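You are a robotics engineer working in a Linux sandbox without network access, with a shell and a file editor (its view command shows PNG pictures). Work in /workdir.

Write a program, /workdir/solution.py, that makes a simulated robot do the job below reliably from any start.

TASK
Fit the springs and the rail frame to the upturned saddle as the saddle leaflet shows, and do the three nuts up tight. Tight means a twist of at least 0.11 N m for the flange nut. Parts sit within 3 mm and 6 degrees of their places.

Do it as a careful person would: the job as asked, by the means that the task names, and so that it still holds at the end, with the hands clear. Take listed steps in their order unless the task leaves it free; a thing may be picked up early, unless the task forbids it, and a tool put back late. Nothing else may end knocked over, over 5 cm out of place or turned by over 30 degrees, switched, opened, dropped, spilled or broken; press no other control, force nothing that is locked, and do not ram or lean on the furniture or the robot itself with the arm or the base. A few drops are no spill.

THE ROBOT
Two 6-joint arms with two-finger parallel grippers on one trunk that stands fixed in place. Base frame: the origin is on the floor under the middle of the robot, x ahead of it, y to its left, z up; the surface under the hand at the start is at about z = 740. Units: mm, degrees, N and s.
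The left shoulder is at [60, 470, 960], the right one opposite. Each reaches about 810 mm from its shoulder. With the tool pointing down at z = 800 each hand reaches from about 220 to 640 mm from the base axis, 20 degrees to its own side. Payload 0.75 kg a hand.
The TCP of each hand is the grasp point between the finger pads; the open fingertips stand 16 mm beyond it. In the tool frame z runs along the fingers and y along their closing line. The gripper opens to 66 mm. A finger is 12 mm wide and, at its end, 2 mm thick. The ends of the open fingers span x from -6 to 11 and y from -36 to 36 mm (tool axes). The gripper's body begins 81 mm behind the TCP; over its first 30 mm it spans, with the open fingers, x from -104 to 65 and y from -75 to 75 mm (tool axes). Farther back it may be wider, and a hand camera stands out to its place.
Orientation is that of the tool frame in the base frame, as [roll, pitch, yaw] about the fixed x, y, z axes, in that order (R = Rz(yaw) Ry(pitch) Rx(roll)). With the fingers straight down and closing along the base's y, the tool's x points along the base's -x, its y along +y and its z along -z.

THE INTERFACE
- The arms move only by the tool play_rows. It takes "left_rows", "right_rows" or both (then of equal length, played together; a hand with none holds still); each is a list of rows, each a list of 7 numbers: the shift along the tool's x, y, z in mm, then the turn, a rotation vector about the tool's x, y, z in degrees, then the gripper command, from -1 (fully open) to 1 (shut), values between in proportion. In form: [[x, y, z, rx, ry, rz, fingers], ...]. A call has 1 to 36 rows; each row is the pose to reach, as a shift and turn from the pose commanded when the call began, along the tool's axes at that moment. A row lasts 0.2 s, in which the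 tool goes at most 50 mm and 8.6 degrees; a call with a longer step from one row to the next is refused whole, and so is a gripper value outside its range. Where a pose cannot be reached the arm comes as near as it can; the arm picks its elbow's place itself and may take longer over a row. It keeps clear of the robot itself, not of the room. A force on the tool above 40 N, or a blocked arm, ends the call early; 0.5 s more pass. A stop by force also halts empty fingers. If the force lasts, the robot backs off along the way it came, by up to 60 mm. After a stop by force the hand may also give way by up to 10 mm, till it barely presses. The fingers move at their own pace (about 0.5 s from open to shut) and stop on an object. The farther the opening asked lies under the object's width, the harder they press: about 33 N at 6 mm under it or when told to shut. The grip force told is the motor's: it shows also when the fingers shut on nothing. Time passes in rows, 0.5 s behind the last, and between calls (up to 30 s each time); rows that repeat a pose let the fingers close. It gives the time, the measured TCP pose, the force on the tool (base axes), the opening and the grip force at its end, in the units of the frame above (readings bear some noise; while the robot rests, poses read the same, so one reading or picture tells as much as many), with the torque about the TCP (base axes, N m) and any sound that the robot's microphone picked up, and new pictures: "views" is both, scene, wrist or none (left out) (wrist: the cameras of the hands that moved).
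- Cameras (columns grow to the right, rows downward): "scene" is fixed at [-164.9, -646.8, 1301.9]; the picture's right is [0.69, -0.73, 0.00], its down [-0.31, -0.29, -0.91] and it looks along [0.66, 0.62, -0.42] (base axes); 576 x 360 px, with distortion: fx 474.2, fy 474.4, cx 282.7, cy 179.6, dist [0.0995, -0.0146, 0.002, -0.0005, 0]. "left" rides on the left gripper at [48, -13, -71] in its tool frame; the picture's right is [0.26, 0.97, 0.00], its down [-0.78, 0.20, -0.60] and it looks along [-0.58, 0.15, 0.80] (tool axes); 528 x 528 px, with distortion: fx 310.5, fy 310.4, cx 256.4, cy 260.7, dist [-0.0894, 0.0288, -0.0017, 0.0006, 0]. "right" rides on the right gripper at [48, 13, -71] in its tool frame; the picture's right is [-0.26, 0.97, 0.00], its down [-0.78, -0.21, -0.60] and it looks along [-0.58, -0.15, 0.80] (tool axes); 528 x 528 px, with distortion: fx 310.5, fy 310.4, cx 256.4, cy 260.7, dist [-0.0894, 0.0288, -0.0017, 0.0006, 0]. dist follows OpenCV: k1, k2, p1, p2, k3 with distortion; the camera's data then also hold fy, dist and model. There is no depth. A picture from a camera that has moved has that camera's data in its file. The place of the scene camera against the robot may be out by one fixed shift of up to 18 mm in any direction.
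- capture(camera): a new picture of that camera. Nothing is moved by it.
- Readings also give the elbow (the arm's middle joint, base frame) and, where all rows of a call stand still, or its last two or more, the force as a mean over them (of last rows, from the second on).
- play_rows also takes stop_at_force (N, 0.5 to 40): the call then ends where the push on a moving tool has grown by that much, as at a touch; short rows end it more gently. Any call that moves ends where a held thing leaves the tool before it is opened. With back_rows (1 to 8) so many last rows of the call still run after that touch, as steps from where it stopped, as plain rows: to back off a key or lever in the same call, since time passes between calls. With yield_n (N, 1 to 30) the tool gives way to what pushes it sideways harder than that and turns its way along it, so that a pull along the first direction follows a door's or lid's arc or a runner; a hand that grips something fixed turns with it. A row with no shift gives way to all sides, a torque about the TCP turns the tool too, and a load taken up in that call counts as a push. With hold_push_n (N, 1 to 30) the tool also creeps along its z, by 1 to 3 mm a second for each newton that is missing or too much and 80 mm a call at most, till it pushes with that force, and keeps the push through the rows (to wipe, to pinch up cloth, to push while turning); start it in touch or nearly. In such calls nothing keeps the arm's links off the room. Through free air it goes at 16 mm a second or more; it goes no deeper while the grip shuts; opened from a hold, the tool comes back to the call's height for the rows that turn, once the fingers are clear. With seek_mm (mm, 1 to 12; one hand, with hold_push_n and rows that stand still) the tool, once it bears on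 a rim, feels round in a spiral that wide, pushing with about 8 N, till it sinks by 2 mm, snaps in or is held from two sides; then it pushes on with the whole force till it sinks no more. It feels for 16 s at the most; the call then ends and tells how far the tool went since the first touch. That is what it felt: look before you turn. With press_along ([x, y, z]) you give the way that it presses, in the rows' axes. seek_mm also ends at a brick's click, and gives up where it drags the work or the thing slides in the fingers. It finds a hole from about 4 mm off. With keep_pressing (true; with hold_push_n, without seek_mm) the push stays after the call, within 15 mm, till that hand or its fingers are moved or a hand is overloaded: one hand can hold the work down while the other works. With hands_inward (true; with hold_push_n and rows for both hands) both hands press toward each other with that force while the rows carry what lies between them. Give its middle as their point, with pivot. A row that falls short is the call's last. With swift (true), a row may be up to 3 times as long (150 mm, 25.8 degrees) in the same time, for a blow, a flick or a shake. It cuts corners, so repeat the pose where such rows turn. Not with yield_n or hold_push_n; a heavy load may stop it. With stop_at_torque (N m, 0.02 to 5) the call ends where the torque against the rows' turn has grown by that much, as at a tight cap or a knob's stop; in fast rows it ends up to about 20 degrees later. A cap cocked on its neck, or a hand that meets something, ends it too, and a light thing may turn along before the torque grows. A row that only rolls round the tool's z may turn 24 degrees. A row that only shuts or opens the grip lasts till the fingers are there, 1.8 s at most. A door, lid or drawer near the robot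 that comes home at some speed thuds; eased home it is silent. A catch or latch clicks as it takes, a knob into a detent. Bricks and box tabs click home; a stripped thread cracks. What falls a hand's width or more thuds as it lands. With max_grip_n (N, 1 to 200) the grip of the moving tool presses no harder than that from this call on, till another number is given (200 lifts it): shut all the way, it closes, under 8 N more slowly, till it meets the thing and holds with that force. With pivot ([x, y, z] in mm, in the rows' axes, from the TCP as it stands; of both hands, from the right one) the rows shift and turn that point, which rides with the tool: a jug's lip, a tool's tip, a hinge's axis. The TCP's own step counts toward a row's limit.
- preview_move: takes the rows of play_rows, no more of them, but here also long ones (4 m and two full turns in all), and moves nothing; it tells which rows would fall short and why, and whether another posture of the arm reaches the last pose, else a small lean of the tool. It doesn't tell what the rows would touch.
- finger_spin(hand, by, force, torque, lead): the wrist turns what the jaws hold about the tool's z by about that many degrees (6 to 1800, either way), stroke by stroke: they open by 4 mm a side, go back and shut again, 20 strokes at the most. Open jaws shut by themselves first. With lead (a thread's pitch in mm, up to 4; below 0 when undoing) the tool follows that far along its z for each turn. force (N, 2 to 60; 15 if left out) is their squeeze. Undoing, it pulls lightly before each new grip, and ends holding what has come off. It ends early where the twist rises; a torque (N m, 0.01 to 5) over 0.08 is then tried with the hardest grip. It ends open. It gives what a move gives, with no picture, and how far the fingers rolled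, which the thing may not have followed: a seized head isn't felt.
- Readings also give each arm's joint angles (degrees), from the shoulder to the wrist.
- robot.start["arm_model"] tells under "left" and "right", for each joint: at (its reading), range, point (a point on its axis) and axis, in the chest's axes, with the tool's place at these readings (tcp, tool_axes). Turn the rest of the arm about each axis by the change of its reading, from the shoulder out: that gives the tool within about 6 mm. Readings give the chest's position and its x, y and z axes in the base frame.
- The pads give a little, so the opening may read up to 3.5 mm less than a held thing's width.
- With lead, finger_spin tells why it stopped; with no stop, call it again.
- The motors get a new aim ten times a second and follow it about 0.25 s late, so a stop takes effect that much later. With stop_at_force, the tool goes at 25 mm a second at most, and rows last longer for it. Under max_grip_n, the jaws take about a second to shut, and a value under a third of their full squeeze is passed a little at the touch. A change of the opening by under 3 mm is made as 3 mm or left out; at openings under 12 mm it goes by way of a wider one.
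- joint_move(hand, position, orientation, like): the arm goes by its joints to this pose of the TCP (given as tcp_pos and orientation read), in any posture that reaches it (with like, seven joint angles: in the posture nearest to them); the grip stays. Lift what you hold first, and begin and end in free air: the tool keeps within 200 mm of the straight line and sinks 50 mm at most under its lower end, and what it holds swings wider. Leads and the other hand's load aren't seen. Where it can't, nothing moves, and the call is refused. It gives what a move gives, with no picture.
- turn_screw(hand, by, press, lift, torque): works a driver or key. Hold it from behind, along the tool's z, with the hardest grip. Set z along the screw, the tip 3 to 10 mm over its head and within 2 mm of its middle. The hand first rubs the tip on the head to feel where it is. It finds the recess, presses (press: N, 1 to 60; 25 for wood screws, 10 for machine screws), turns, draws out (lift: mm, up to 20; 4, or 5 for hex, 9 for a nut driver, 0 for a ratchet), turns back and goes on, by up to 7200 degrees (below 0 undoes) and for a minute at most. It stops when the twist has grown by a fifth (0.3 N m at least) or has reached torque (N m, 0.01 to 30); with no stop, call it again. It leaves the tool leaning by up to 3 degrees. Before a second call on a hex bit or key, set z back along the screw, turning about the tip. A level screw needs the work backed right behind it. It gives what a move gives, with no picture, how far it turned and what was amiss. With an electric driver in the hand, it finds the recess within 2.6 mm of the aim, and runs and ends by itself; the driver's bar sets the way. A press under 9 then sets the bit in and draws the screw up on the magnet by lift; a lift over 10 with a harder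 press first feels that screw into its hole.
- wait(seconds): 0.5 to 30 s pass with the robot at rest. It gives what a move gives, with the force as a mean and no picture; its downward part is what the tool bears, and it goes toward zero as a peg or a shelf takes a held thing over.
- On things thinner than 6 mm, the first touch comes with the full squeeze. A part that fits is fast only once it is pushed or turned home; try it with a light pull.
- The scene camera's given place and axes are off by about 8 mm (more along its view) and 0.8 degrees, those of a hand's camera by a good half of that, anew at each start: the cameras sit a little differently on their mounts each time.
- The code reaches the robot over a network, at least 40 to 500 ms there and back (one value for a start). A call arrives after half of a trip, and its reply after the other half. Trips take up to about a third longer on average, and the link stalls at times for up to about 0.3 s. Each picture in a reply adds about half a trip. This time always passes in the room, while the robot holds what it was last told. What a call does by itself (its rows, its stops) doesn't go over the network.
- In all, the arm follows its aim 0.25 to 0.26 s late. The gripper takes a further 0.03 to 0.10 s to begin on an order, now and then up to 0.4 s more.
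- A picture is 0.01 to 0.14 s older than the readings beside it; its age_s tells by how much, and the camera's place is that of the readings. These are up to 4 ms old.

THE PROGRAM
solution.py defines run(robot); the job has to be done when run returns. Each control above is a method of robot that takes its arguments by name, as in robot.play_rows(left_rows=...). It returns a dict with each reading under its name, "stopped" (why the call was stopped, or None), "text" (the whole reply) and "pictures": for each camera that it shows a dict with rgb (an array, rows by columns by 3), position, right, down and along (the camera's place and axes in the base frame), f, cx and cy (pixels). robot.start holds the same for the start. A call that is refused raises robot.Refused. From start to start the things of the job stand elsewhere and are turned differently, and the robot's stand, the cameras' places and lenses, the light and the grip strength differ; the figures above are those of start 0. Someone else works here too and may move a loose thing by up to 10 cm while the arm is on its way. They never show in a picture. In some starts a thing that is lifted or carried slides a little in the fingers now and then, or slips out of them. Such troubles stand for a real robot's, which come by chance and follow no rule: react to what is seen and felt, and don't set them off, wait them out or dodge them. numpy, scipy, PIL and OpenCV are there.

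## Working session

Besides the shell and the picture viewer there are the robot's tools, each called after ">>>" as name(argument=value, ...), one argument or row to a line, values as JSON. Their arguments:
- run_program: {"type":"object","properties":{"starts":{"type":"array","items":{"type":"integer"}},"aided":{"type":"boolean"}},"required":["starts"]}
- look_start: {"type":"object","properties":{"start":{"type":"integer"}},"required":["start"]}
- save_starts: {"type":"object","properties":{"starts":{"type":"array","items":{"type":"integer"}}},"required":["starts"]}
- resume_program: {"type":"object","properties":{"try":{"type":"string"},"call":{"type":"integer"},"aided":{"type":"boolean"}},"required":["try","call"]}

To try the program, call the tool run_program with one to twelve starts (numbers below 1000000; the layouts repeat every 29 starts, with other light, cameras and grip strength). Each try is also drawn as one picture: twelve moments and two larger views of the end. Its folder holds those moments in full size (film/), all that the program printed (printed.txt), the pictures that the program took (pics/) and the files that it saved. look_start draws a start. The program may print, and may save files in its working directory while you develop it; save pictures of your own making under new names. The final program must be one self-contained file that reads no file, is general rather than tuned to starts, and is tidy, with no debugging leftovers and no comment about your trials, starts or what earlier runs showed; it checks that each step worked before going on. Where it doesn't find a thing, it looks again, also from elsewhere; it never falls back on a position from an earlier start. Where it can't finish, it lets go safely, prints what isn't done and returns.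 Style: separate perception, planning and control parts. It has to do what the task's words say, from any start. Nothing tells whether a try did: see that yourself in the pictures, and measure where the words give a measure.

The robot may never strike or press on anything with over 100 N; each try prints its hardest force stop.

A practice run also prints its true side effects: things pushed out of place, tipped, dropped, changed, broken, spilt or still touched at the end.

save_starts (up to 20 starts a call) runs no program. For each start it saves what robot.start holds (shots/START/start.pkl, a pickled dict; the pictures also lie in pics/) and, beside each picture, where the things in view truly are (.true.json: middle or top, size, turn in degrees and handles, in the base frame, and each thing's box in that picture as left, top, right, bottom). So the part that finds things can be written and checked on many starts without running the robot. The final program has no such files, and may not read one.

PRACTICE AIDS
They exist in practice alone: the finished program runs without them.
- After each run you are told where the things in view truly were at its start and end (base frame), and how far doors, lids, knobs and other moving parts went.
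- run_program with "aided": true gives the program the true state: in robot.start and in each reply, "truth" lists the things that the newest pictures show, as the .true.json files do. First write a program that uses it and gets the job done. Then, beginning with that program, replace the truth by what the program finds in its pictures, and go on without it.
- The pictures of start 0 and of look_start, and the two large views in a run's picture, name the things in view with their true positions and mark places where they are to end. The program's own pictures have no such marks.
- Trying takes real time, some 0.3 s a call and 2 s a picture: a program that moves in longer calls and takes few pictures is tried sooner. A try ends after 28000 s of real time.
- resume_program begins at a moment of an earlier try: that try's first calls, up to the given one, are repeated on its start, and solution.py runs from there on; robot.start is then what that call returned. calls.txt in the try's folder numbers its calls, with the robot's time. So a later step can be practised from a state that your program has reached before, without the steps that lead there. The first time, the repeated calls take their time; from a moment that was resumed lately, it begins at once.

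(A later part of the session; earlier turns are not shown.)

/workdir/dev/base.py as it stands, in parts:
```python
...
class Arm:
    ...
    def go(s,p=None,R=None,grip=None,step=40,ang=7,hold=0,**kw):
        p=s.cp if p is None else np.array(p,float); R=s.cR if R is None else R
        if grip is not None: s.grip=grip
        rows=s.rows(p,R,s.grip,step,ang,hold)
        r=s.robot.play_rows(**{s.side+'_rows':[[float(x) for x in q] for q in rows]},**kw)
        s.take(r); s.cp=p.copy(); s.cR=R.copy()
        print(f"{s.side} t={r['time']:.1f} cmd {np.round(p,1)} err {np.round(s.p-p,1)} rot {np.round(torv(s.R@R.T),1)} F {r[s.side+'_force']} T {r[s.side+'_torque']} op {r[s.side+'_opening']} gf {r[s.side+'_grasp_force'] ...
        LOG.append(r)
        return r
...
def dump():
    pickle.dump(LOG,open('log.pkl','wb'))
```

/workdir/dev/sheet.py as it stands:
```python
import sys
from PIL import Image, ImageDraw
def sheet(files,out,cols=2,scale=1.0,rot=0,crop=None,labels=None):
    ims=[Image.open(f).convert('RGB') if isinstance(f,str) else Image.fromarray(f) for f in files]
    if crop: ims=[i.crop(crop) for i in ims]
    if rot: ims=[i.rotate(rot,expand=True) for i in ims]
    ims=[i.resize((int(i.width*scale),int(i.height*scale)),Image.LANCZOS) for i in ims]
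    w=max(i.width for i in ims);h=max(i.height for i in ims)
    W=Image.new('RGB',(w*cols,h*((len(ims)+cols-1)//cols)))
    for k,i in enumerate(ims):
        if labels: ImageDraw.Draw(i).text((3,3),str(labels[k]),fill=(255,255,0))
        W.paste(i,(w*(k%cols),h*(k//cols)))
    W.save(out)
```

View /workdir/tmp/a.png

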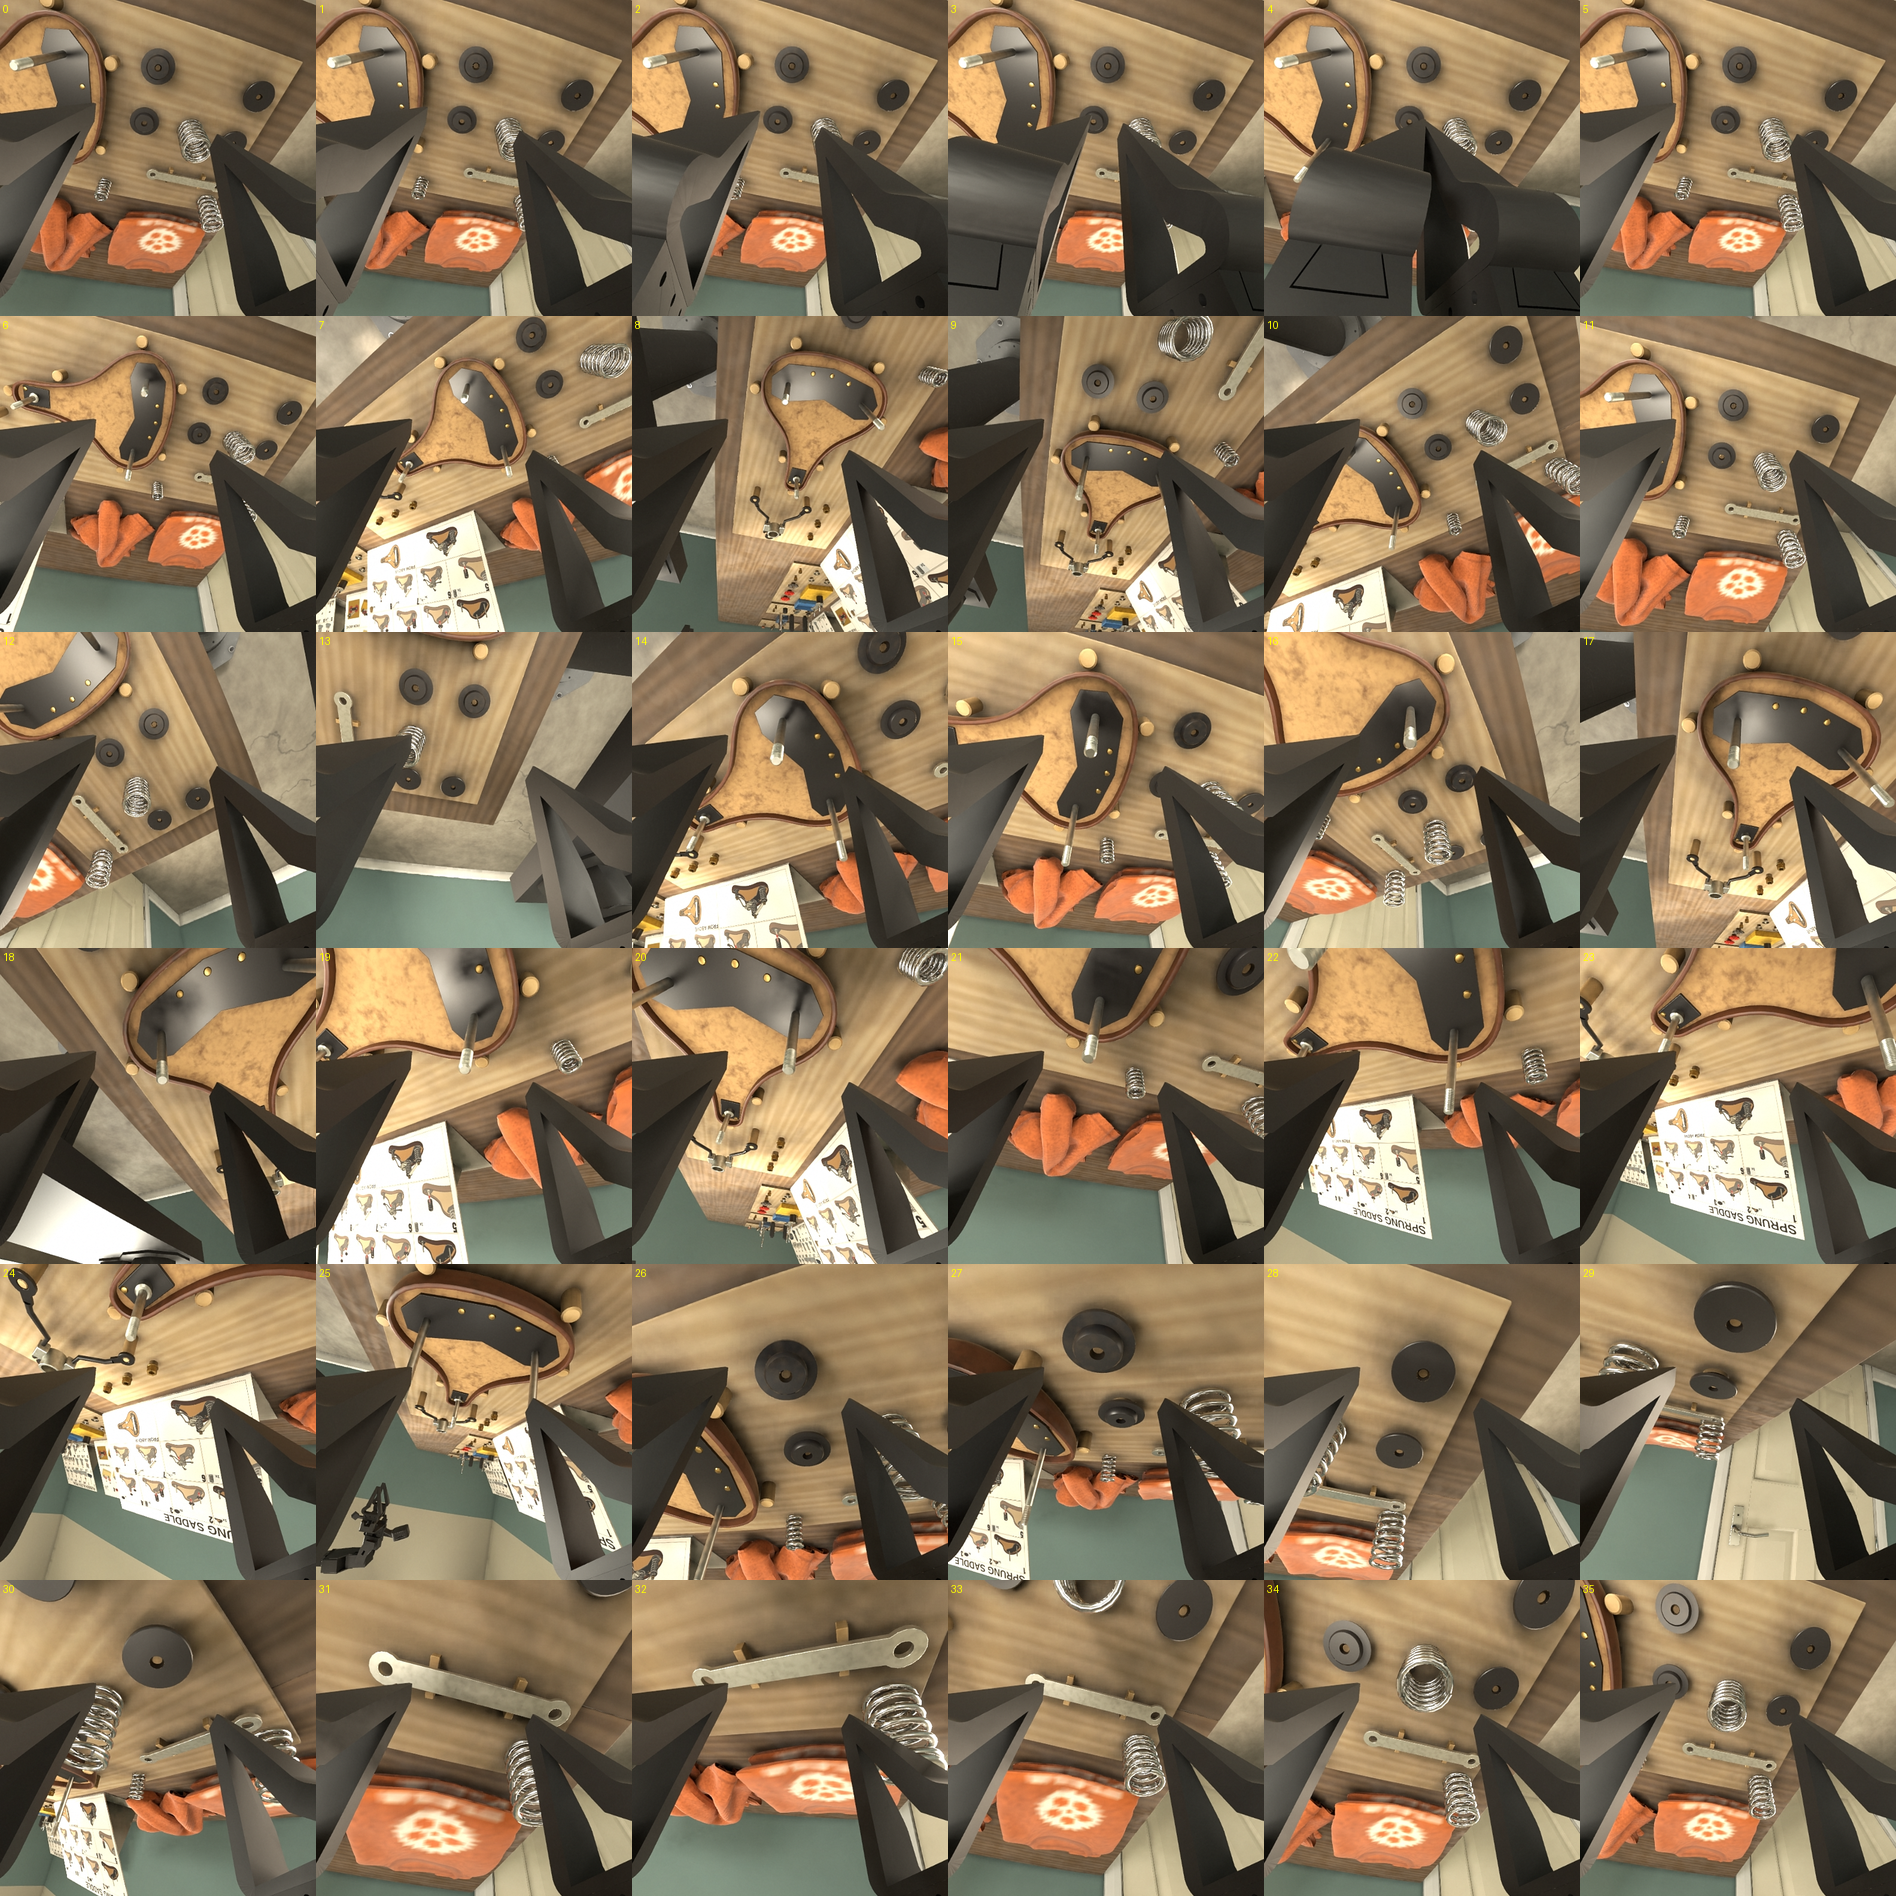

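View /workdir/tmp/b.png

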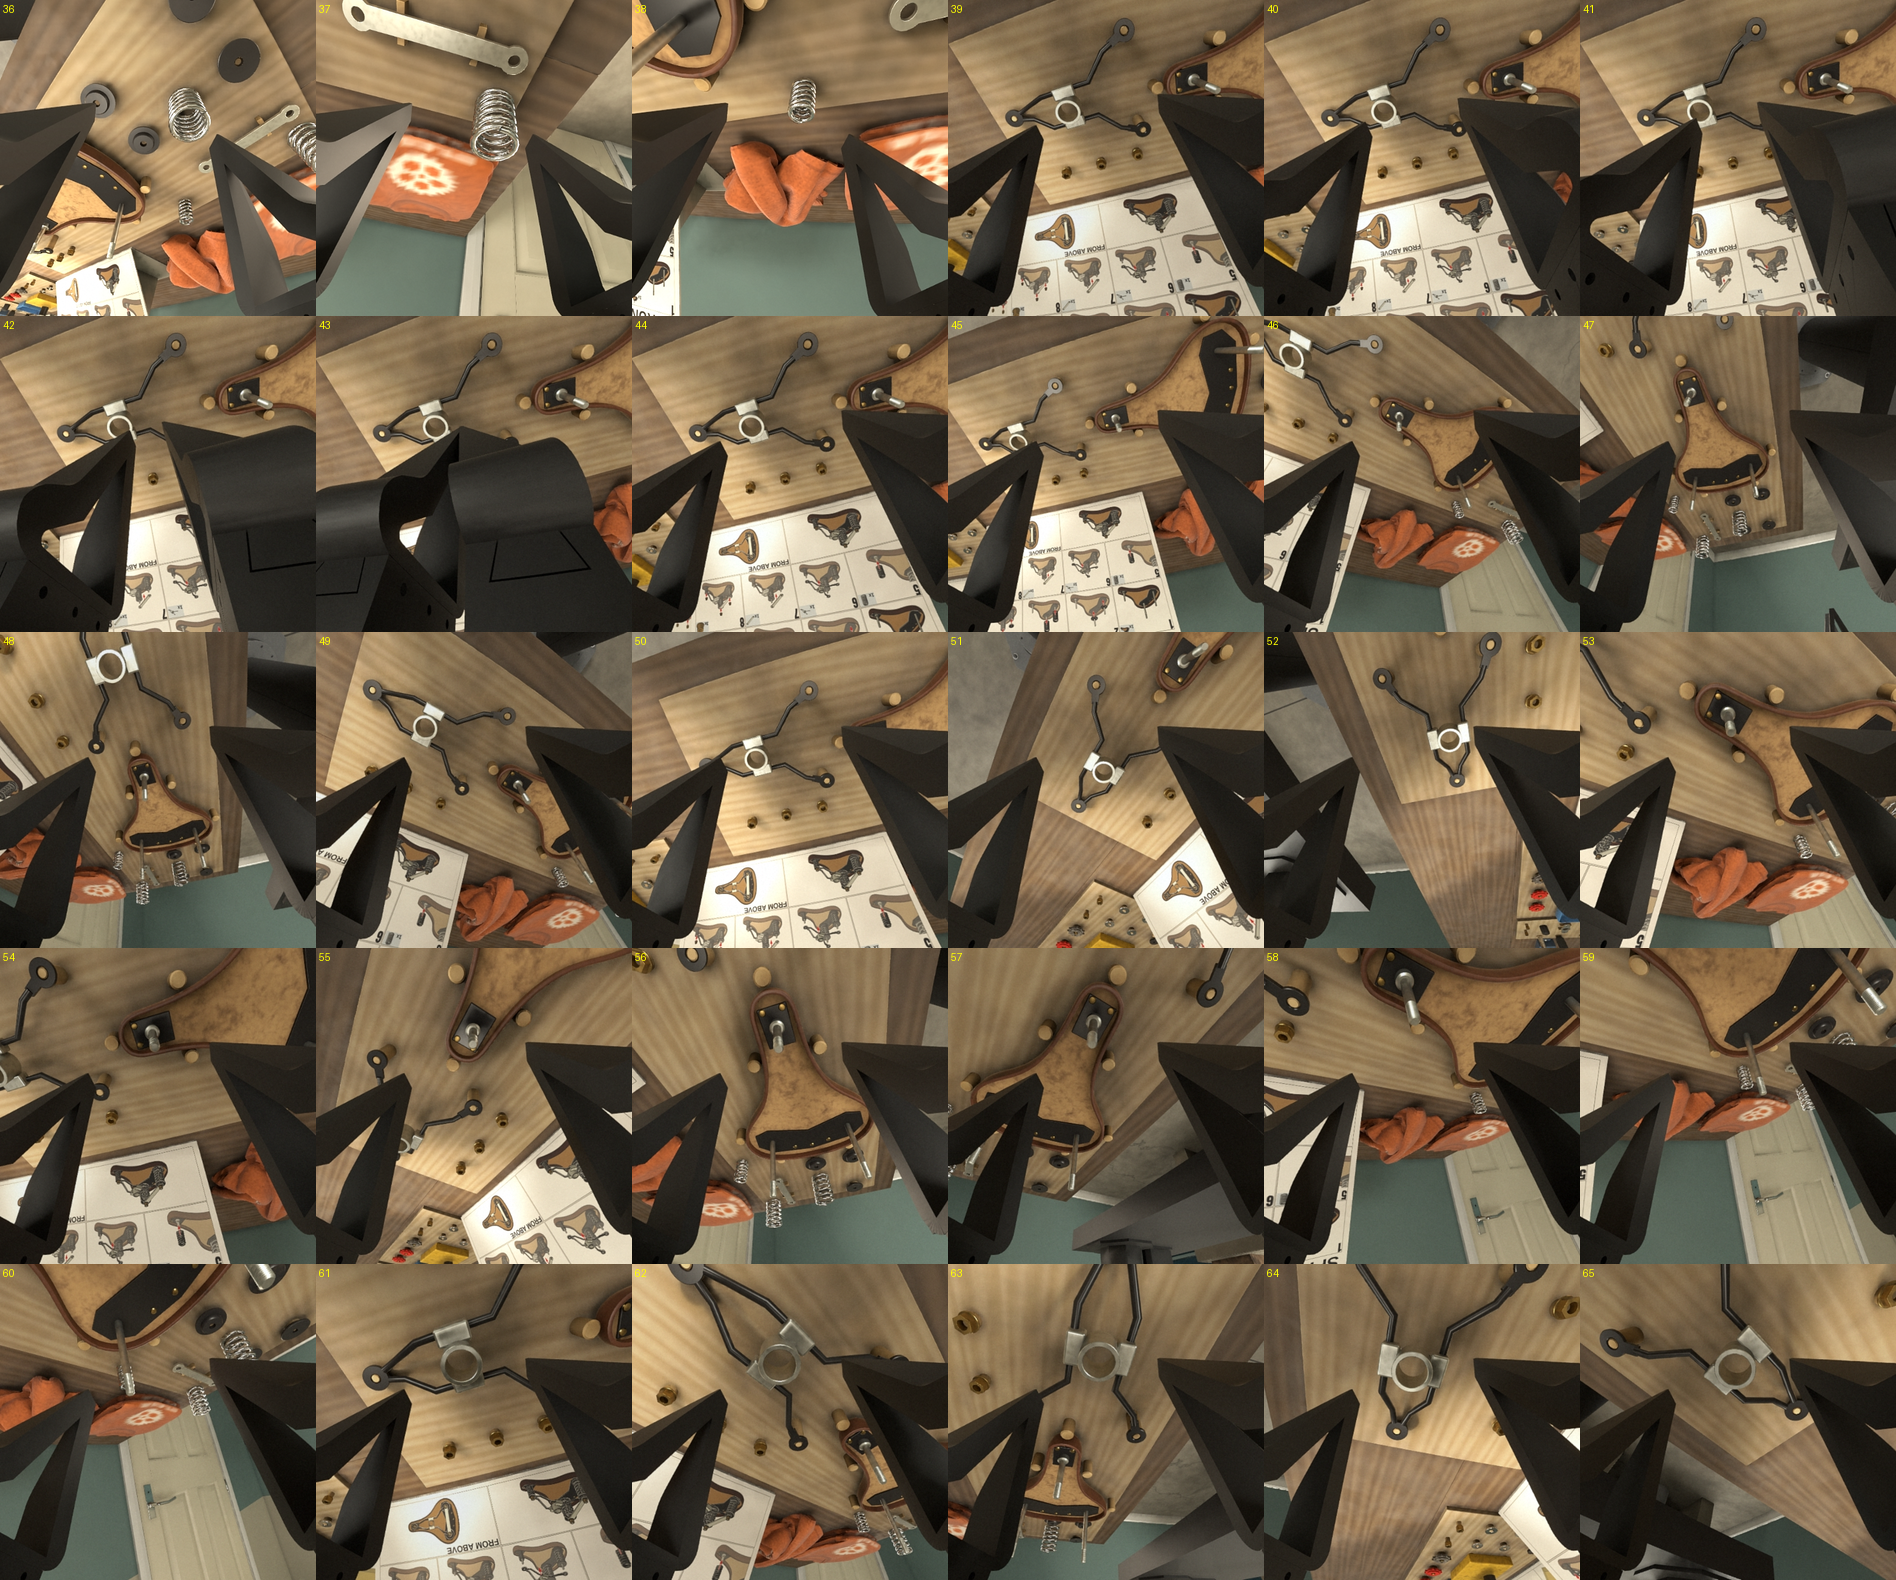

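```bash
cd /workdir; cat > dev/sfm.py <<'E'
import numpy as np, cv2, pickle, sys
import scipy.sparse as sp, scipy.sparse.linalg as spl
from scipy.spatial.transform import Rotation as Rot
def Kd(p): return np.array([[p['f'],0,p['cx']],[0,p['fy'],p['cy']],[0,0,1.]]), np.array(p['dist'],float)
def camRt(p):
    A=np.array([p['right'],p['down'],p['along']]).T; u,_,v=np.linalg.svd(A); return u@v, np.array(p['position'],float)
def undist(p,uv):
    K,d=Kd(p); return cv2.undistortPointsIter(np.asarray(uv,float).reshape(-1,1,2),K,d,None,None,(3,30,1e-9)).reshape(-1,2)
def proj(p,R,t,X):
    K,d=Kd(p); Y=(np.asarray(X,float).reshape(-1,3)-t)@R
    return cv2.projectPoints(Y,np.zeros(3),np.zeros(3),K,d)[0].reshape(-1,2)
def tri(Rs,ts,xs):
    A=np.zeros((3,3));b=np.zeros(3)
    for R,t,x in zip(Rs,ts,xs):
        d=R@np.r_[x,1]; d/=np.linalg.norm(d); M=np.eye(3)-np.outer(d,d); A+=M;b+=M@t
    return np.linalg.solve(A+1e-9*np.eye(3),b), np.linalg.eigvalsh(A)[0]
def skew(v):
    S=np.zeros(v.shape[:-1]+(3,3)); S[...,0,1]=-v[...,2];S[...,0,2]=v[...,1];S[...,1,0]=v[...,2];S[...,1,2]=-v[...,0];S[...,2,0]=-v[...,1];S[...,2,1]=v[...,0]; return S
def ba(Rs,ts,X,ci,pi,x,R0,t0,sig=1.0,it=10,pt=30.,pr=0.1):
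    nc=len(Rs);npt=len(X)
    for _ in range(it):
        Y=np.einsum('nji,nj->ni',Rs[ci],X[pi]-ts[ci]); z=np.maximum(Y[:,2],10)
        r=(Y[:,:2]/z[:,None]-x)*310
        D=np.zeros((len(r),2,3)); D[:,0,0]=D[:,1,1]=310/z; D[:,:,2]=-310*Y[:,:2]/z[:,None]**2
        JX=D@Rs[ci].transpose(0,2,1); Jw=JX@skew(X[pi]-ts[ci])
        e=np.linalg.norm(r,axis=1); w=np.sqrt(1/(1+(e/sig)**2))/0.3
        Jf=np.concatenate([-JX,Jw,JX],2)*w[:,None,None]
        rows=np.repeat(np.arange(2*len(r)),9)
        cols=np.concatenate([ci[:,None]*6+np.arange(6),6*nc+pi[:,None]*3+np.arange(3)],1); cols=np.repeat(cols[:,None],2,1).ravel()
        Jm=sp.csr_matrix((Jf.ravel(),(rows,cols)),shape=(2*len(r),6*nc+3*npt))
        H=(Jm.T@Jm).tocsc(); g=Jm.T@(r*w[:,None]).ravel()
        pw=np.tile([pt**-2]*3+[pr**-2]*3,nc)
        pe=np.concatenate([ts-t0,Rot.from_matrix(Rs@R0.transpose(0,2,1)).as_rotvec()],1).ravel()
        g[:6*nc]+=pw*pe
        H=H+sp.diags(np.r_[pw,np.full(3*npt,1e-5)])
        A=H[:6*nc,:6*nc].toarray();B=H[:6*nc,6*nc:];C=H[6*nc:,6*nc:].tobsr((3,3)); Ci=sp.bsr_matrix((np.linalg.inv(C.data),C.indices,C.indptr))
        S=A-(B@Ci@B.T).toarray(); dc=-np.linalg.solve(S,g[:6*nc]-B@(Ci@g[6*nc:])); dp=-(Ci@(g[6*nc:]+B.T@dc))
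        dc=dc.reshape(-1,6); ts=ts+dc[:,:3]; Rs=Rot.from_rotvec(dc[:,3:]).as_matrix()@Rs; X=X+dp.reshape(-1,3)
    return Rs,ts,X,e
if __name__=='__main__':
    V=pickle.load(open('tmp/V11.pkl','rb')); P=[r['pictures'][r['side']] for r in V]
    sift=cv2.SIFT_create(1800,contrastThreshold=0.008,enable_precise_upscale=True)
    masks={}
    for s in ('left','right'):
        G=np.array([p['rgb'].astype(float) for p,r in zip(P,V) if r['side']==s and r[s+'_opening']>60])
        m=(np.median(G[...,0],0)<95)&(np.median(G[...,0]-G[...,2],0)<16)
        m=cv2.morphologyEx(m.astype(np.uint8),cv2.MORPH_OPEN,np.ones((3,3))); masks[s]=255*(1-cv2.dilate(m,np.ones((17,17))))
    F=[]
    for p,r in zip(P,V):
        g=cv2.cvtColor(p['rgb'],cv2.COLOR_RGB2GRAY); m=masks[r['side']].copy()
        if r[r['side']+'_opening']<60: m[165:]=0
        k,d=sift.detectAndCompute(g,m); d=np.sqrt(d/d.sum(1,keepdims=True))
        F.append((undist(p,[q.pt for q in k]),d))
    R0,t0=map(np.array,zip(*[camRt(p) for p in P]))
    Rs,ts=R0.copy(),t0.copy()
    M={}
    for i in range(len(P)):
        for j in range(i):
            S=F[i][1]@F[j][1].T; a=S.argmax(1); b=S.argmax(0); s1=S.max(1); S[np.arange(len(a)),a]=0; s2=S.max(1)
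            ok=np.nonzero((b[a]==np.arange(len(a)))&(np.sqrt(2-2*s1+1e-6)<0.8*np.sqrt(2-2*s2)))[0]
            M[i,j]=np.c_[ok,a[ok]]
    for tol,sig in [(45,4),(10,1),(3,0.5),(1.5,0.4)]:
        par={}
        def find(a):
            while par.setdefault(a,a)!=a: par[a]=par[par[a]]; a=par[a]
            return a
        for (i,j),m in M.items():
            if len(m)<8: continue
            xi=F[i][0][m[:,0]];xj=F[j][0][m[:,1]]
            di=np.c_[xi,np.ones(len(m))]@Rs[i].T; dj=np.c_[xj,np.ones(len(m))]@Rs[j].T; bl=ts[j]-ts[i]
            if np.linalg.norm(bl)<8: ok=np.linalg.norm(di-dj,axis=1)*310<max(tol,10)
            else:
                n=np.cross(di,bl); n/=np.linalg.norm(n,axis=1)[:,None]; ok=np.abs((n*dj).sum(1))*310<tol
            if tol>20:
                if ok.sum()<12: continue
                E,inl=cv2.findEssentialMat(xi[ok],xj[ok],np.eye(3),cv2.RANSAC,0.999,1.0/310)
                if inl is None or inl.sum()<12: continue
                ok[np.nonzero(ok)[0]]=inl.ravel()>0
            if ok.sum()<6: continue
            for a,b in m[ok]: par[find((i,a))]=find((j,b))
        T={}
        for a in list(par): T.setdefault(find(a),[]).append(a)
        X=[];ci=[];pi=[];x=[]
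        for tr in T.values():
            c=[a for a,_ in tr]
            tr=[q for q in tr if c.count(q[0])==1]; c=[a for a,_ in tr]
            if len(c)<2: continue
            xs=[F[a][0][b] for a,b in tr]; Xp,ev=tri(Rs[c],ts[c],xs)
            Y=np.einsum('nji,nj->ni',Rs[c],Xp-ts[c])
            if ev<0.01 or Y[:,2].min()<50 or Y[:,2].max()>2500: continue
            if np.median(np.linalg.norm(Y[:,:2]/Y[:,2:]-xs,axis=1))*310>tol: continue
            ci+=c; pi+=[len(X)]*len(c); x+=xs; X.append(Xp)
        ci,pi,x,X=map(np.array,(ci,pi,x,X))
        Rs,ts,X,e=ba(Rs,ts,X,ci,pi,x,R0,t0,sig,12)
        print(tol,len(X),len(e),np.median(e),(e<1).mean(),flush=True)
    n=np.bincount(ci[e<1],minlength=len(P))
    for i in range(len(P)): print(i,n[i],np.round(ts[i]-t0[i],1),np.round(Rot.from_matrix(Rs[i]@R0[i].T).as_rotvec(degrees=True),2))
    pickle.dump((Rs,ts,X,ci,pi,x,e),open('tmp/sfm11.pkl','wb'))
E
time python3 dev/sfm.py
```

```text
45 5401 24647 0.37091275323975104 0.8170568426177628
10 5502 23386 0.33153912116860096 0.8046694603608997
3 5652 24889 0.2538292781696571 0.8381614367793001
1.5 5370 23666 0.2228009912145697 0.8816445533677005
0 467 [-2.8 -0.9 -3.9] [-1.6   0.12  0.01]
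1 153 [-2.6 -0.6 -3.7] [-1.63  0.12 -0.  ]
2 165 [-2.5 -0.8 -3.7] [-1.61  0.14  0.  ]
3 171 [-2.5 -0.8 -3.8] [-1.62  0.16 -0.  ]
4 160 [-2.3 -0.7 -3.7] [-1.63  0.17 -0.01]
5 502 [-2.6 -0.8 -3.8] [-1.61  0.12  0.03]
6 614 [-4.   2.3 -4.9] [-1.3   0.34 -0.95]
7 610 [-3.8  2.4 -5.7] [-1.5   0.46 -0.97]
8 621 [-3.8  2.2 -6.5] [-1.55  0.63 -0.98]
9 562 [-3.5 -0.1 -6.2] [-1.94  0.41 -0.14]
10 541 [-3.6 -0.2 -4.5] [-2.1   0.54 -0.26]
11 428 [-3.1 -0.7 -2.9] [-2.18  0.1  -0.27]
12 259 [-2.8 -0.1 -1.8] [-2.05 -0.21 -0.2 ]
13 84 [-3.5 -0.5 -3.7] [-1.31  0.26 -0.19]
14 602 [ 0.1  1.8 -4.2] [-1.4   0.39 -0.12]
15 512 [ 0.6  1.4 -3.3] [-1.23  0.33 -0.09]
16 451 [ 0.9  1.7 -2.8] [-1.08  0.38 -0.07]
17 588 [-0.1  1.8 -4.8] [-1.46  0.61 -0.1 ]
18 407 [-0.1  2.9 -5.1] [-1.41  0.78 -0.13]
19 587 [-1.7  3.5 -1. ] [-1.68 -0.02 -0.54]
20 458 [-1.2  3.4 -0.8] [-2.08  0.05 -0.87]
21 343 [-1.4  3.2 -1.4] [-0.96  0.24 -0.21]
22 644 [ 0.6  2.9 -3.9] [-0.76 -0.51  0.7 ]
23 576 [ 1.3  4.5 -4.1] [-0.7  -0.4   0.29]
24 266 [ 2.5  5.7 -3.9] [-0.57 -0.46  0.16]
25 259 [ 1.4 -0.1 -2. ] [-2.52 -1.33  0.48]
26 154 [ 1.8 -0.9 -3.5] [-1.37 -0.14  0.86]
27 137 [ 2.7  1.5 -4.8] [-0.02 -0.88  1.74]
28 59 [ 0.7 -3.2 -3.7] [-1.78 -0.68  1.06]
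29 8 [0.2 3.8 3.1] [-1.85 -0.72  2.22]
30 97 [-0.1 -2.1 -0.9] [-2.15 -1.14  0.96]
31 107 [-1.4 -0.7  2.7] [-2.22 -0.42  0.29]
32 101 [-0.9 -0.8  0.1] [-1.5  -0.99  0.88]
33 178 [-2.8 -1.2  1. ] [-2.23 -0.42  0.27]
34 204 [-1.6 -1.4 -1.1] [-1.99 -0.31  0.47]
35 293 [-2.3 -2.6 -2.9] [-1.89 -0.17  0.39]
36 375 [-3.3 -1.9 -4.8] [-2.14 -0.06  0.33]
37 111 [-3.5 -1.2  0. ] [-1.72 -0.63  0.57]
38 259 [-1.5  2.8 -0.1] [-1.37 -0.44  0.26]
39 511 [3.9 0.6 4.2] [ 3.11  0.26 -0.74]
40 161 [4.5 0.5 4.3] [ 3.15  0.39 -0.74]
41 166 [4.1 0.3 4.1] [ 3.16  0.29 -0.73]
42 164 [3.6 0.5 3.8] [ 3.11  0.27 -0.72]
43 167 [3.7 0.6 4. ] [ 3.08  0.28 -0.73]
44 492 [3.6 0.5 4. ] [ 3.11  0.28 -0.73]
45 489 [ 2.2 -2.2  3.2] [2.8  1.03 0.51]
46 361 [-0.3  0.2  1.3] [2.9  0.79 0.56]
47 334 [-4.1  0.7 -0.6] [3.09 0.65 0.56]
48 304 [-3.   3.3  0.4] [ 3.44  0.03 -0.56]
49 401 [0.5 3.3 0.8] [ 3.35  0.31 -0.28]
50 416 [4.  0.1 3.9] [ 3.46  0.21 -0.41]
51 328 [ 3.8 -4.1  5.6] [ 3.58 -0.   -0.59]
52 222 [ 1.  -6.4  5.6] [ 3.59  0.6  -0.62]
53 332 [2.4 0.7 4.5] [ 3.01  0.6  -0.13]
54 417 [ 5.1 -2.6  6.8] [ 2.93  0.83 -0.1 ]
55 401 [ 4.8 -6.2  7.8] [ 3.09  1.   -0.08]
56 288 [-1.6  0.8  2.6] [ 3.23  0.39 -0.15]
57 194 [-4.5 -1.7  3.1] [ 3.38  0.43 -0.12]
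58 297 [ 3.1 -1.4  5.7] [ 2.49  0.03 -1.52]
59 263 [ 2.4 -3.4  5.9] [ 2.37  0.32 -1.07]
60 183 [ 2.7 -4.7  6.6] [ 2.26  0.46 -0.87]
61 276 [6.4 1.2 5.4] [ 2.98 -0.21 -1.51]
62 193 [1.3 4.6 2.9] [ 3.02 -0.61 -1.6 ]
63 95 [-4.1  1.6  2. ] [ 3.4  -0.76 -1.51]
64 255 [ 5.8 -4.9  7.1] [ 3.2  -0.11 -1.49]
65 42 [ 1.2 -7.2  6.4] [ 3.35 -0.21 -1.63]
real	0m34.811s
user	0m44.662s
sys	0m1.577s
```

```bash
cd /workdir; python3 - <<'E'
import sys; sys.path.insert(0,'dev')
from sheet import *
import pickle
V=pickle.load(open('tmp/V11.pkl','rb'))
from PIL import Image
def crop(i,b,s=3): 
    im=Image.fromarray(V[i]['pictures'][V[i]['side']]['rgb']).crop(b); 
    import numpy as np
    return np.array(im.resize((im.width*s,im.height*s),Image.BICUBIC))
sheet([crop(17,(60,10,500,450),2),crop(25,(60,0,500,440),2),crop(54,(130,20,350,240),4),crop(24,(0,0,220,220),4)],'tmp/a.png',2)
sheet([crop(61,(50,0,450,400),2),crop(64,(60,0,460,400),2),crop(27,(170,50,370,250),4),crop(29,(150,10,350,210),4)],'tmp/b.png',2)
E
```

```text
(no output)
```

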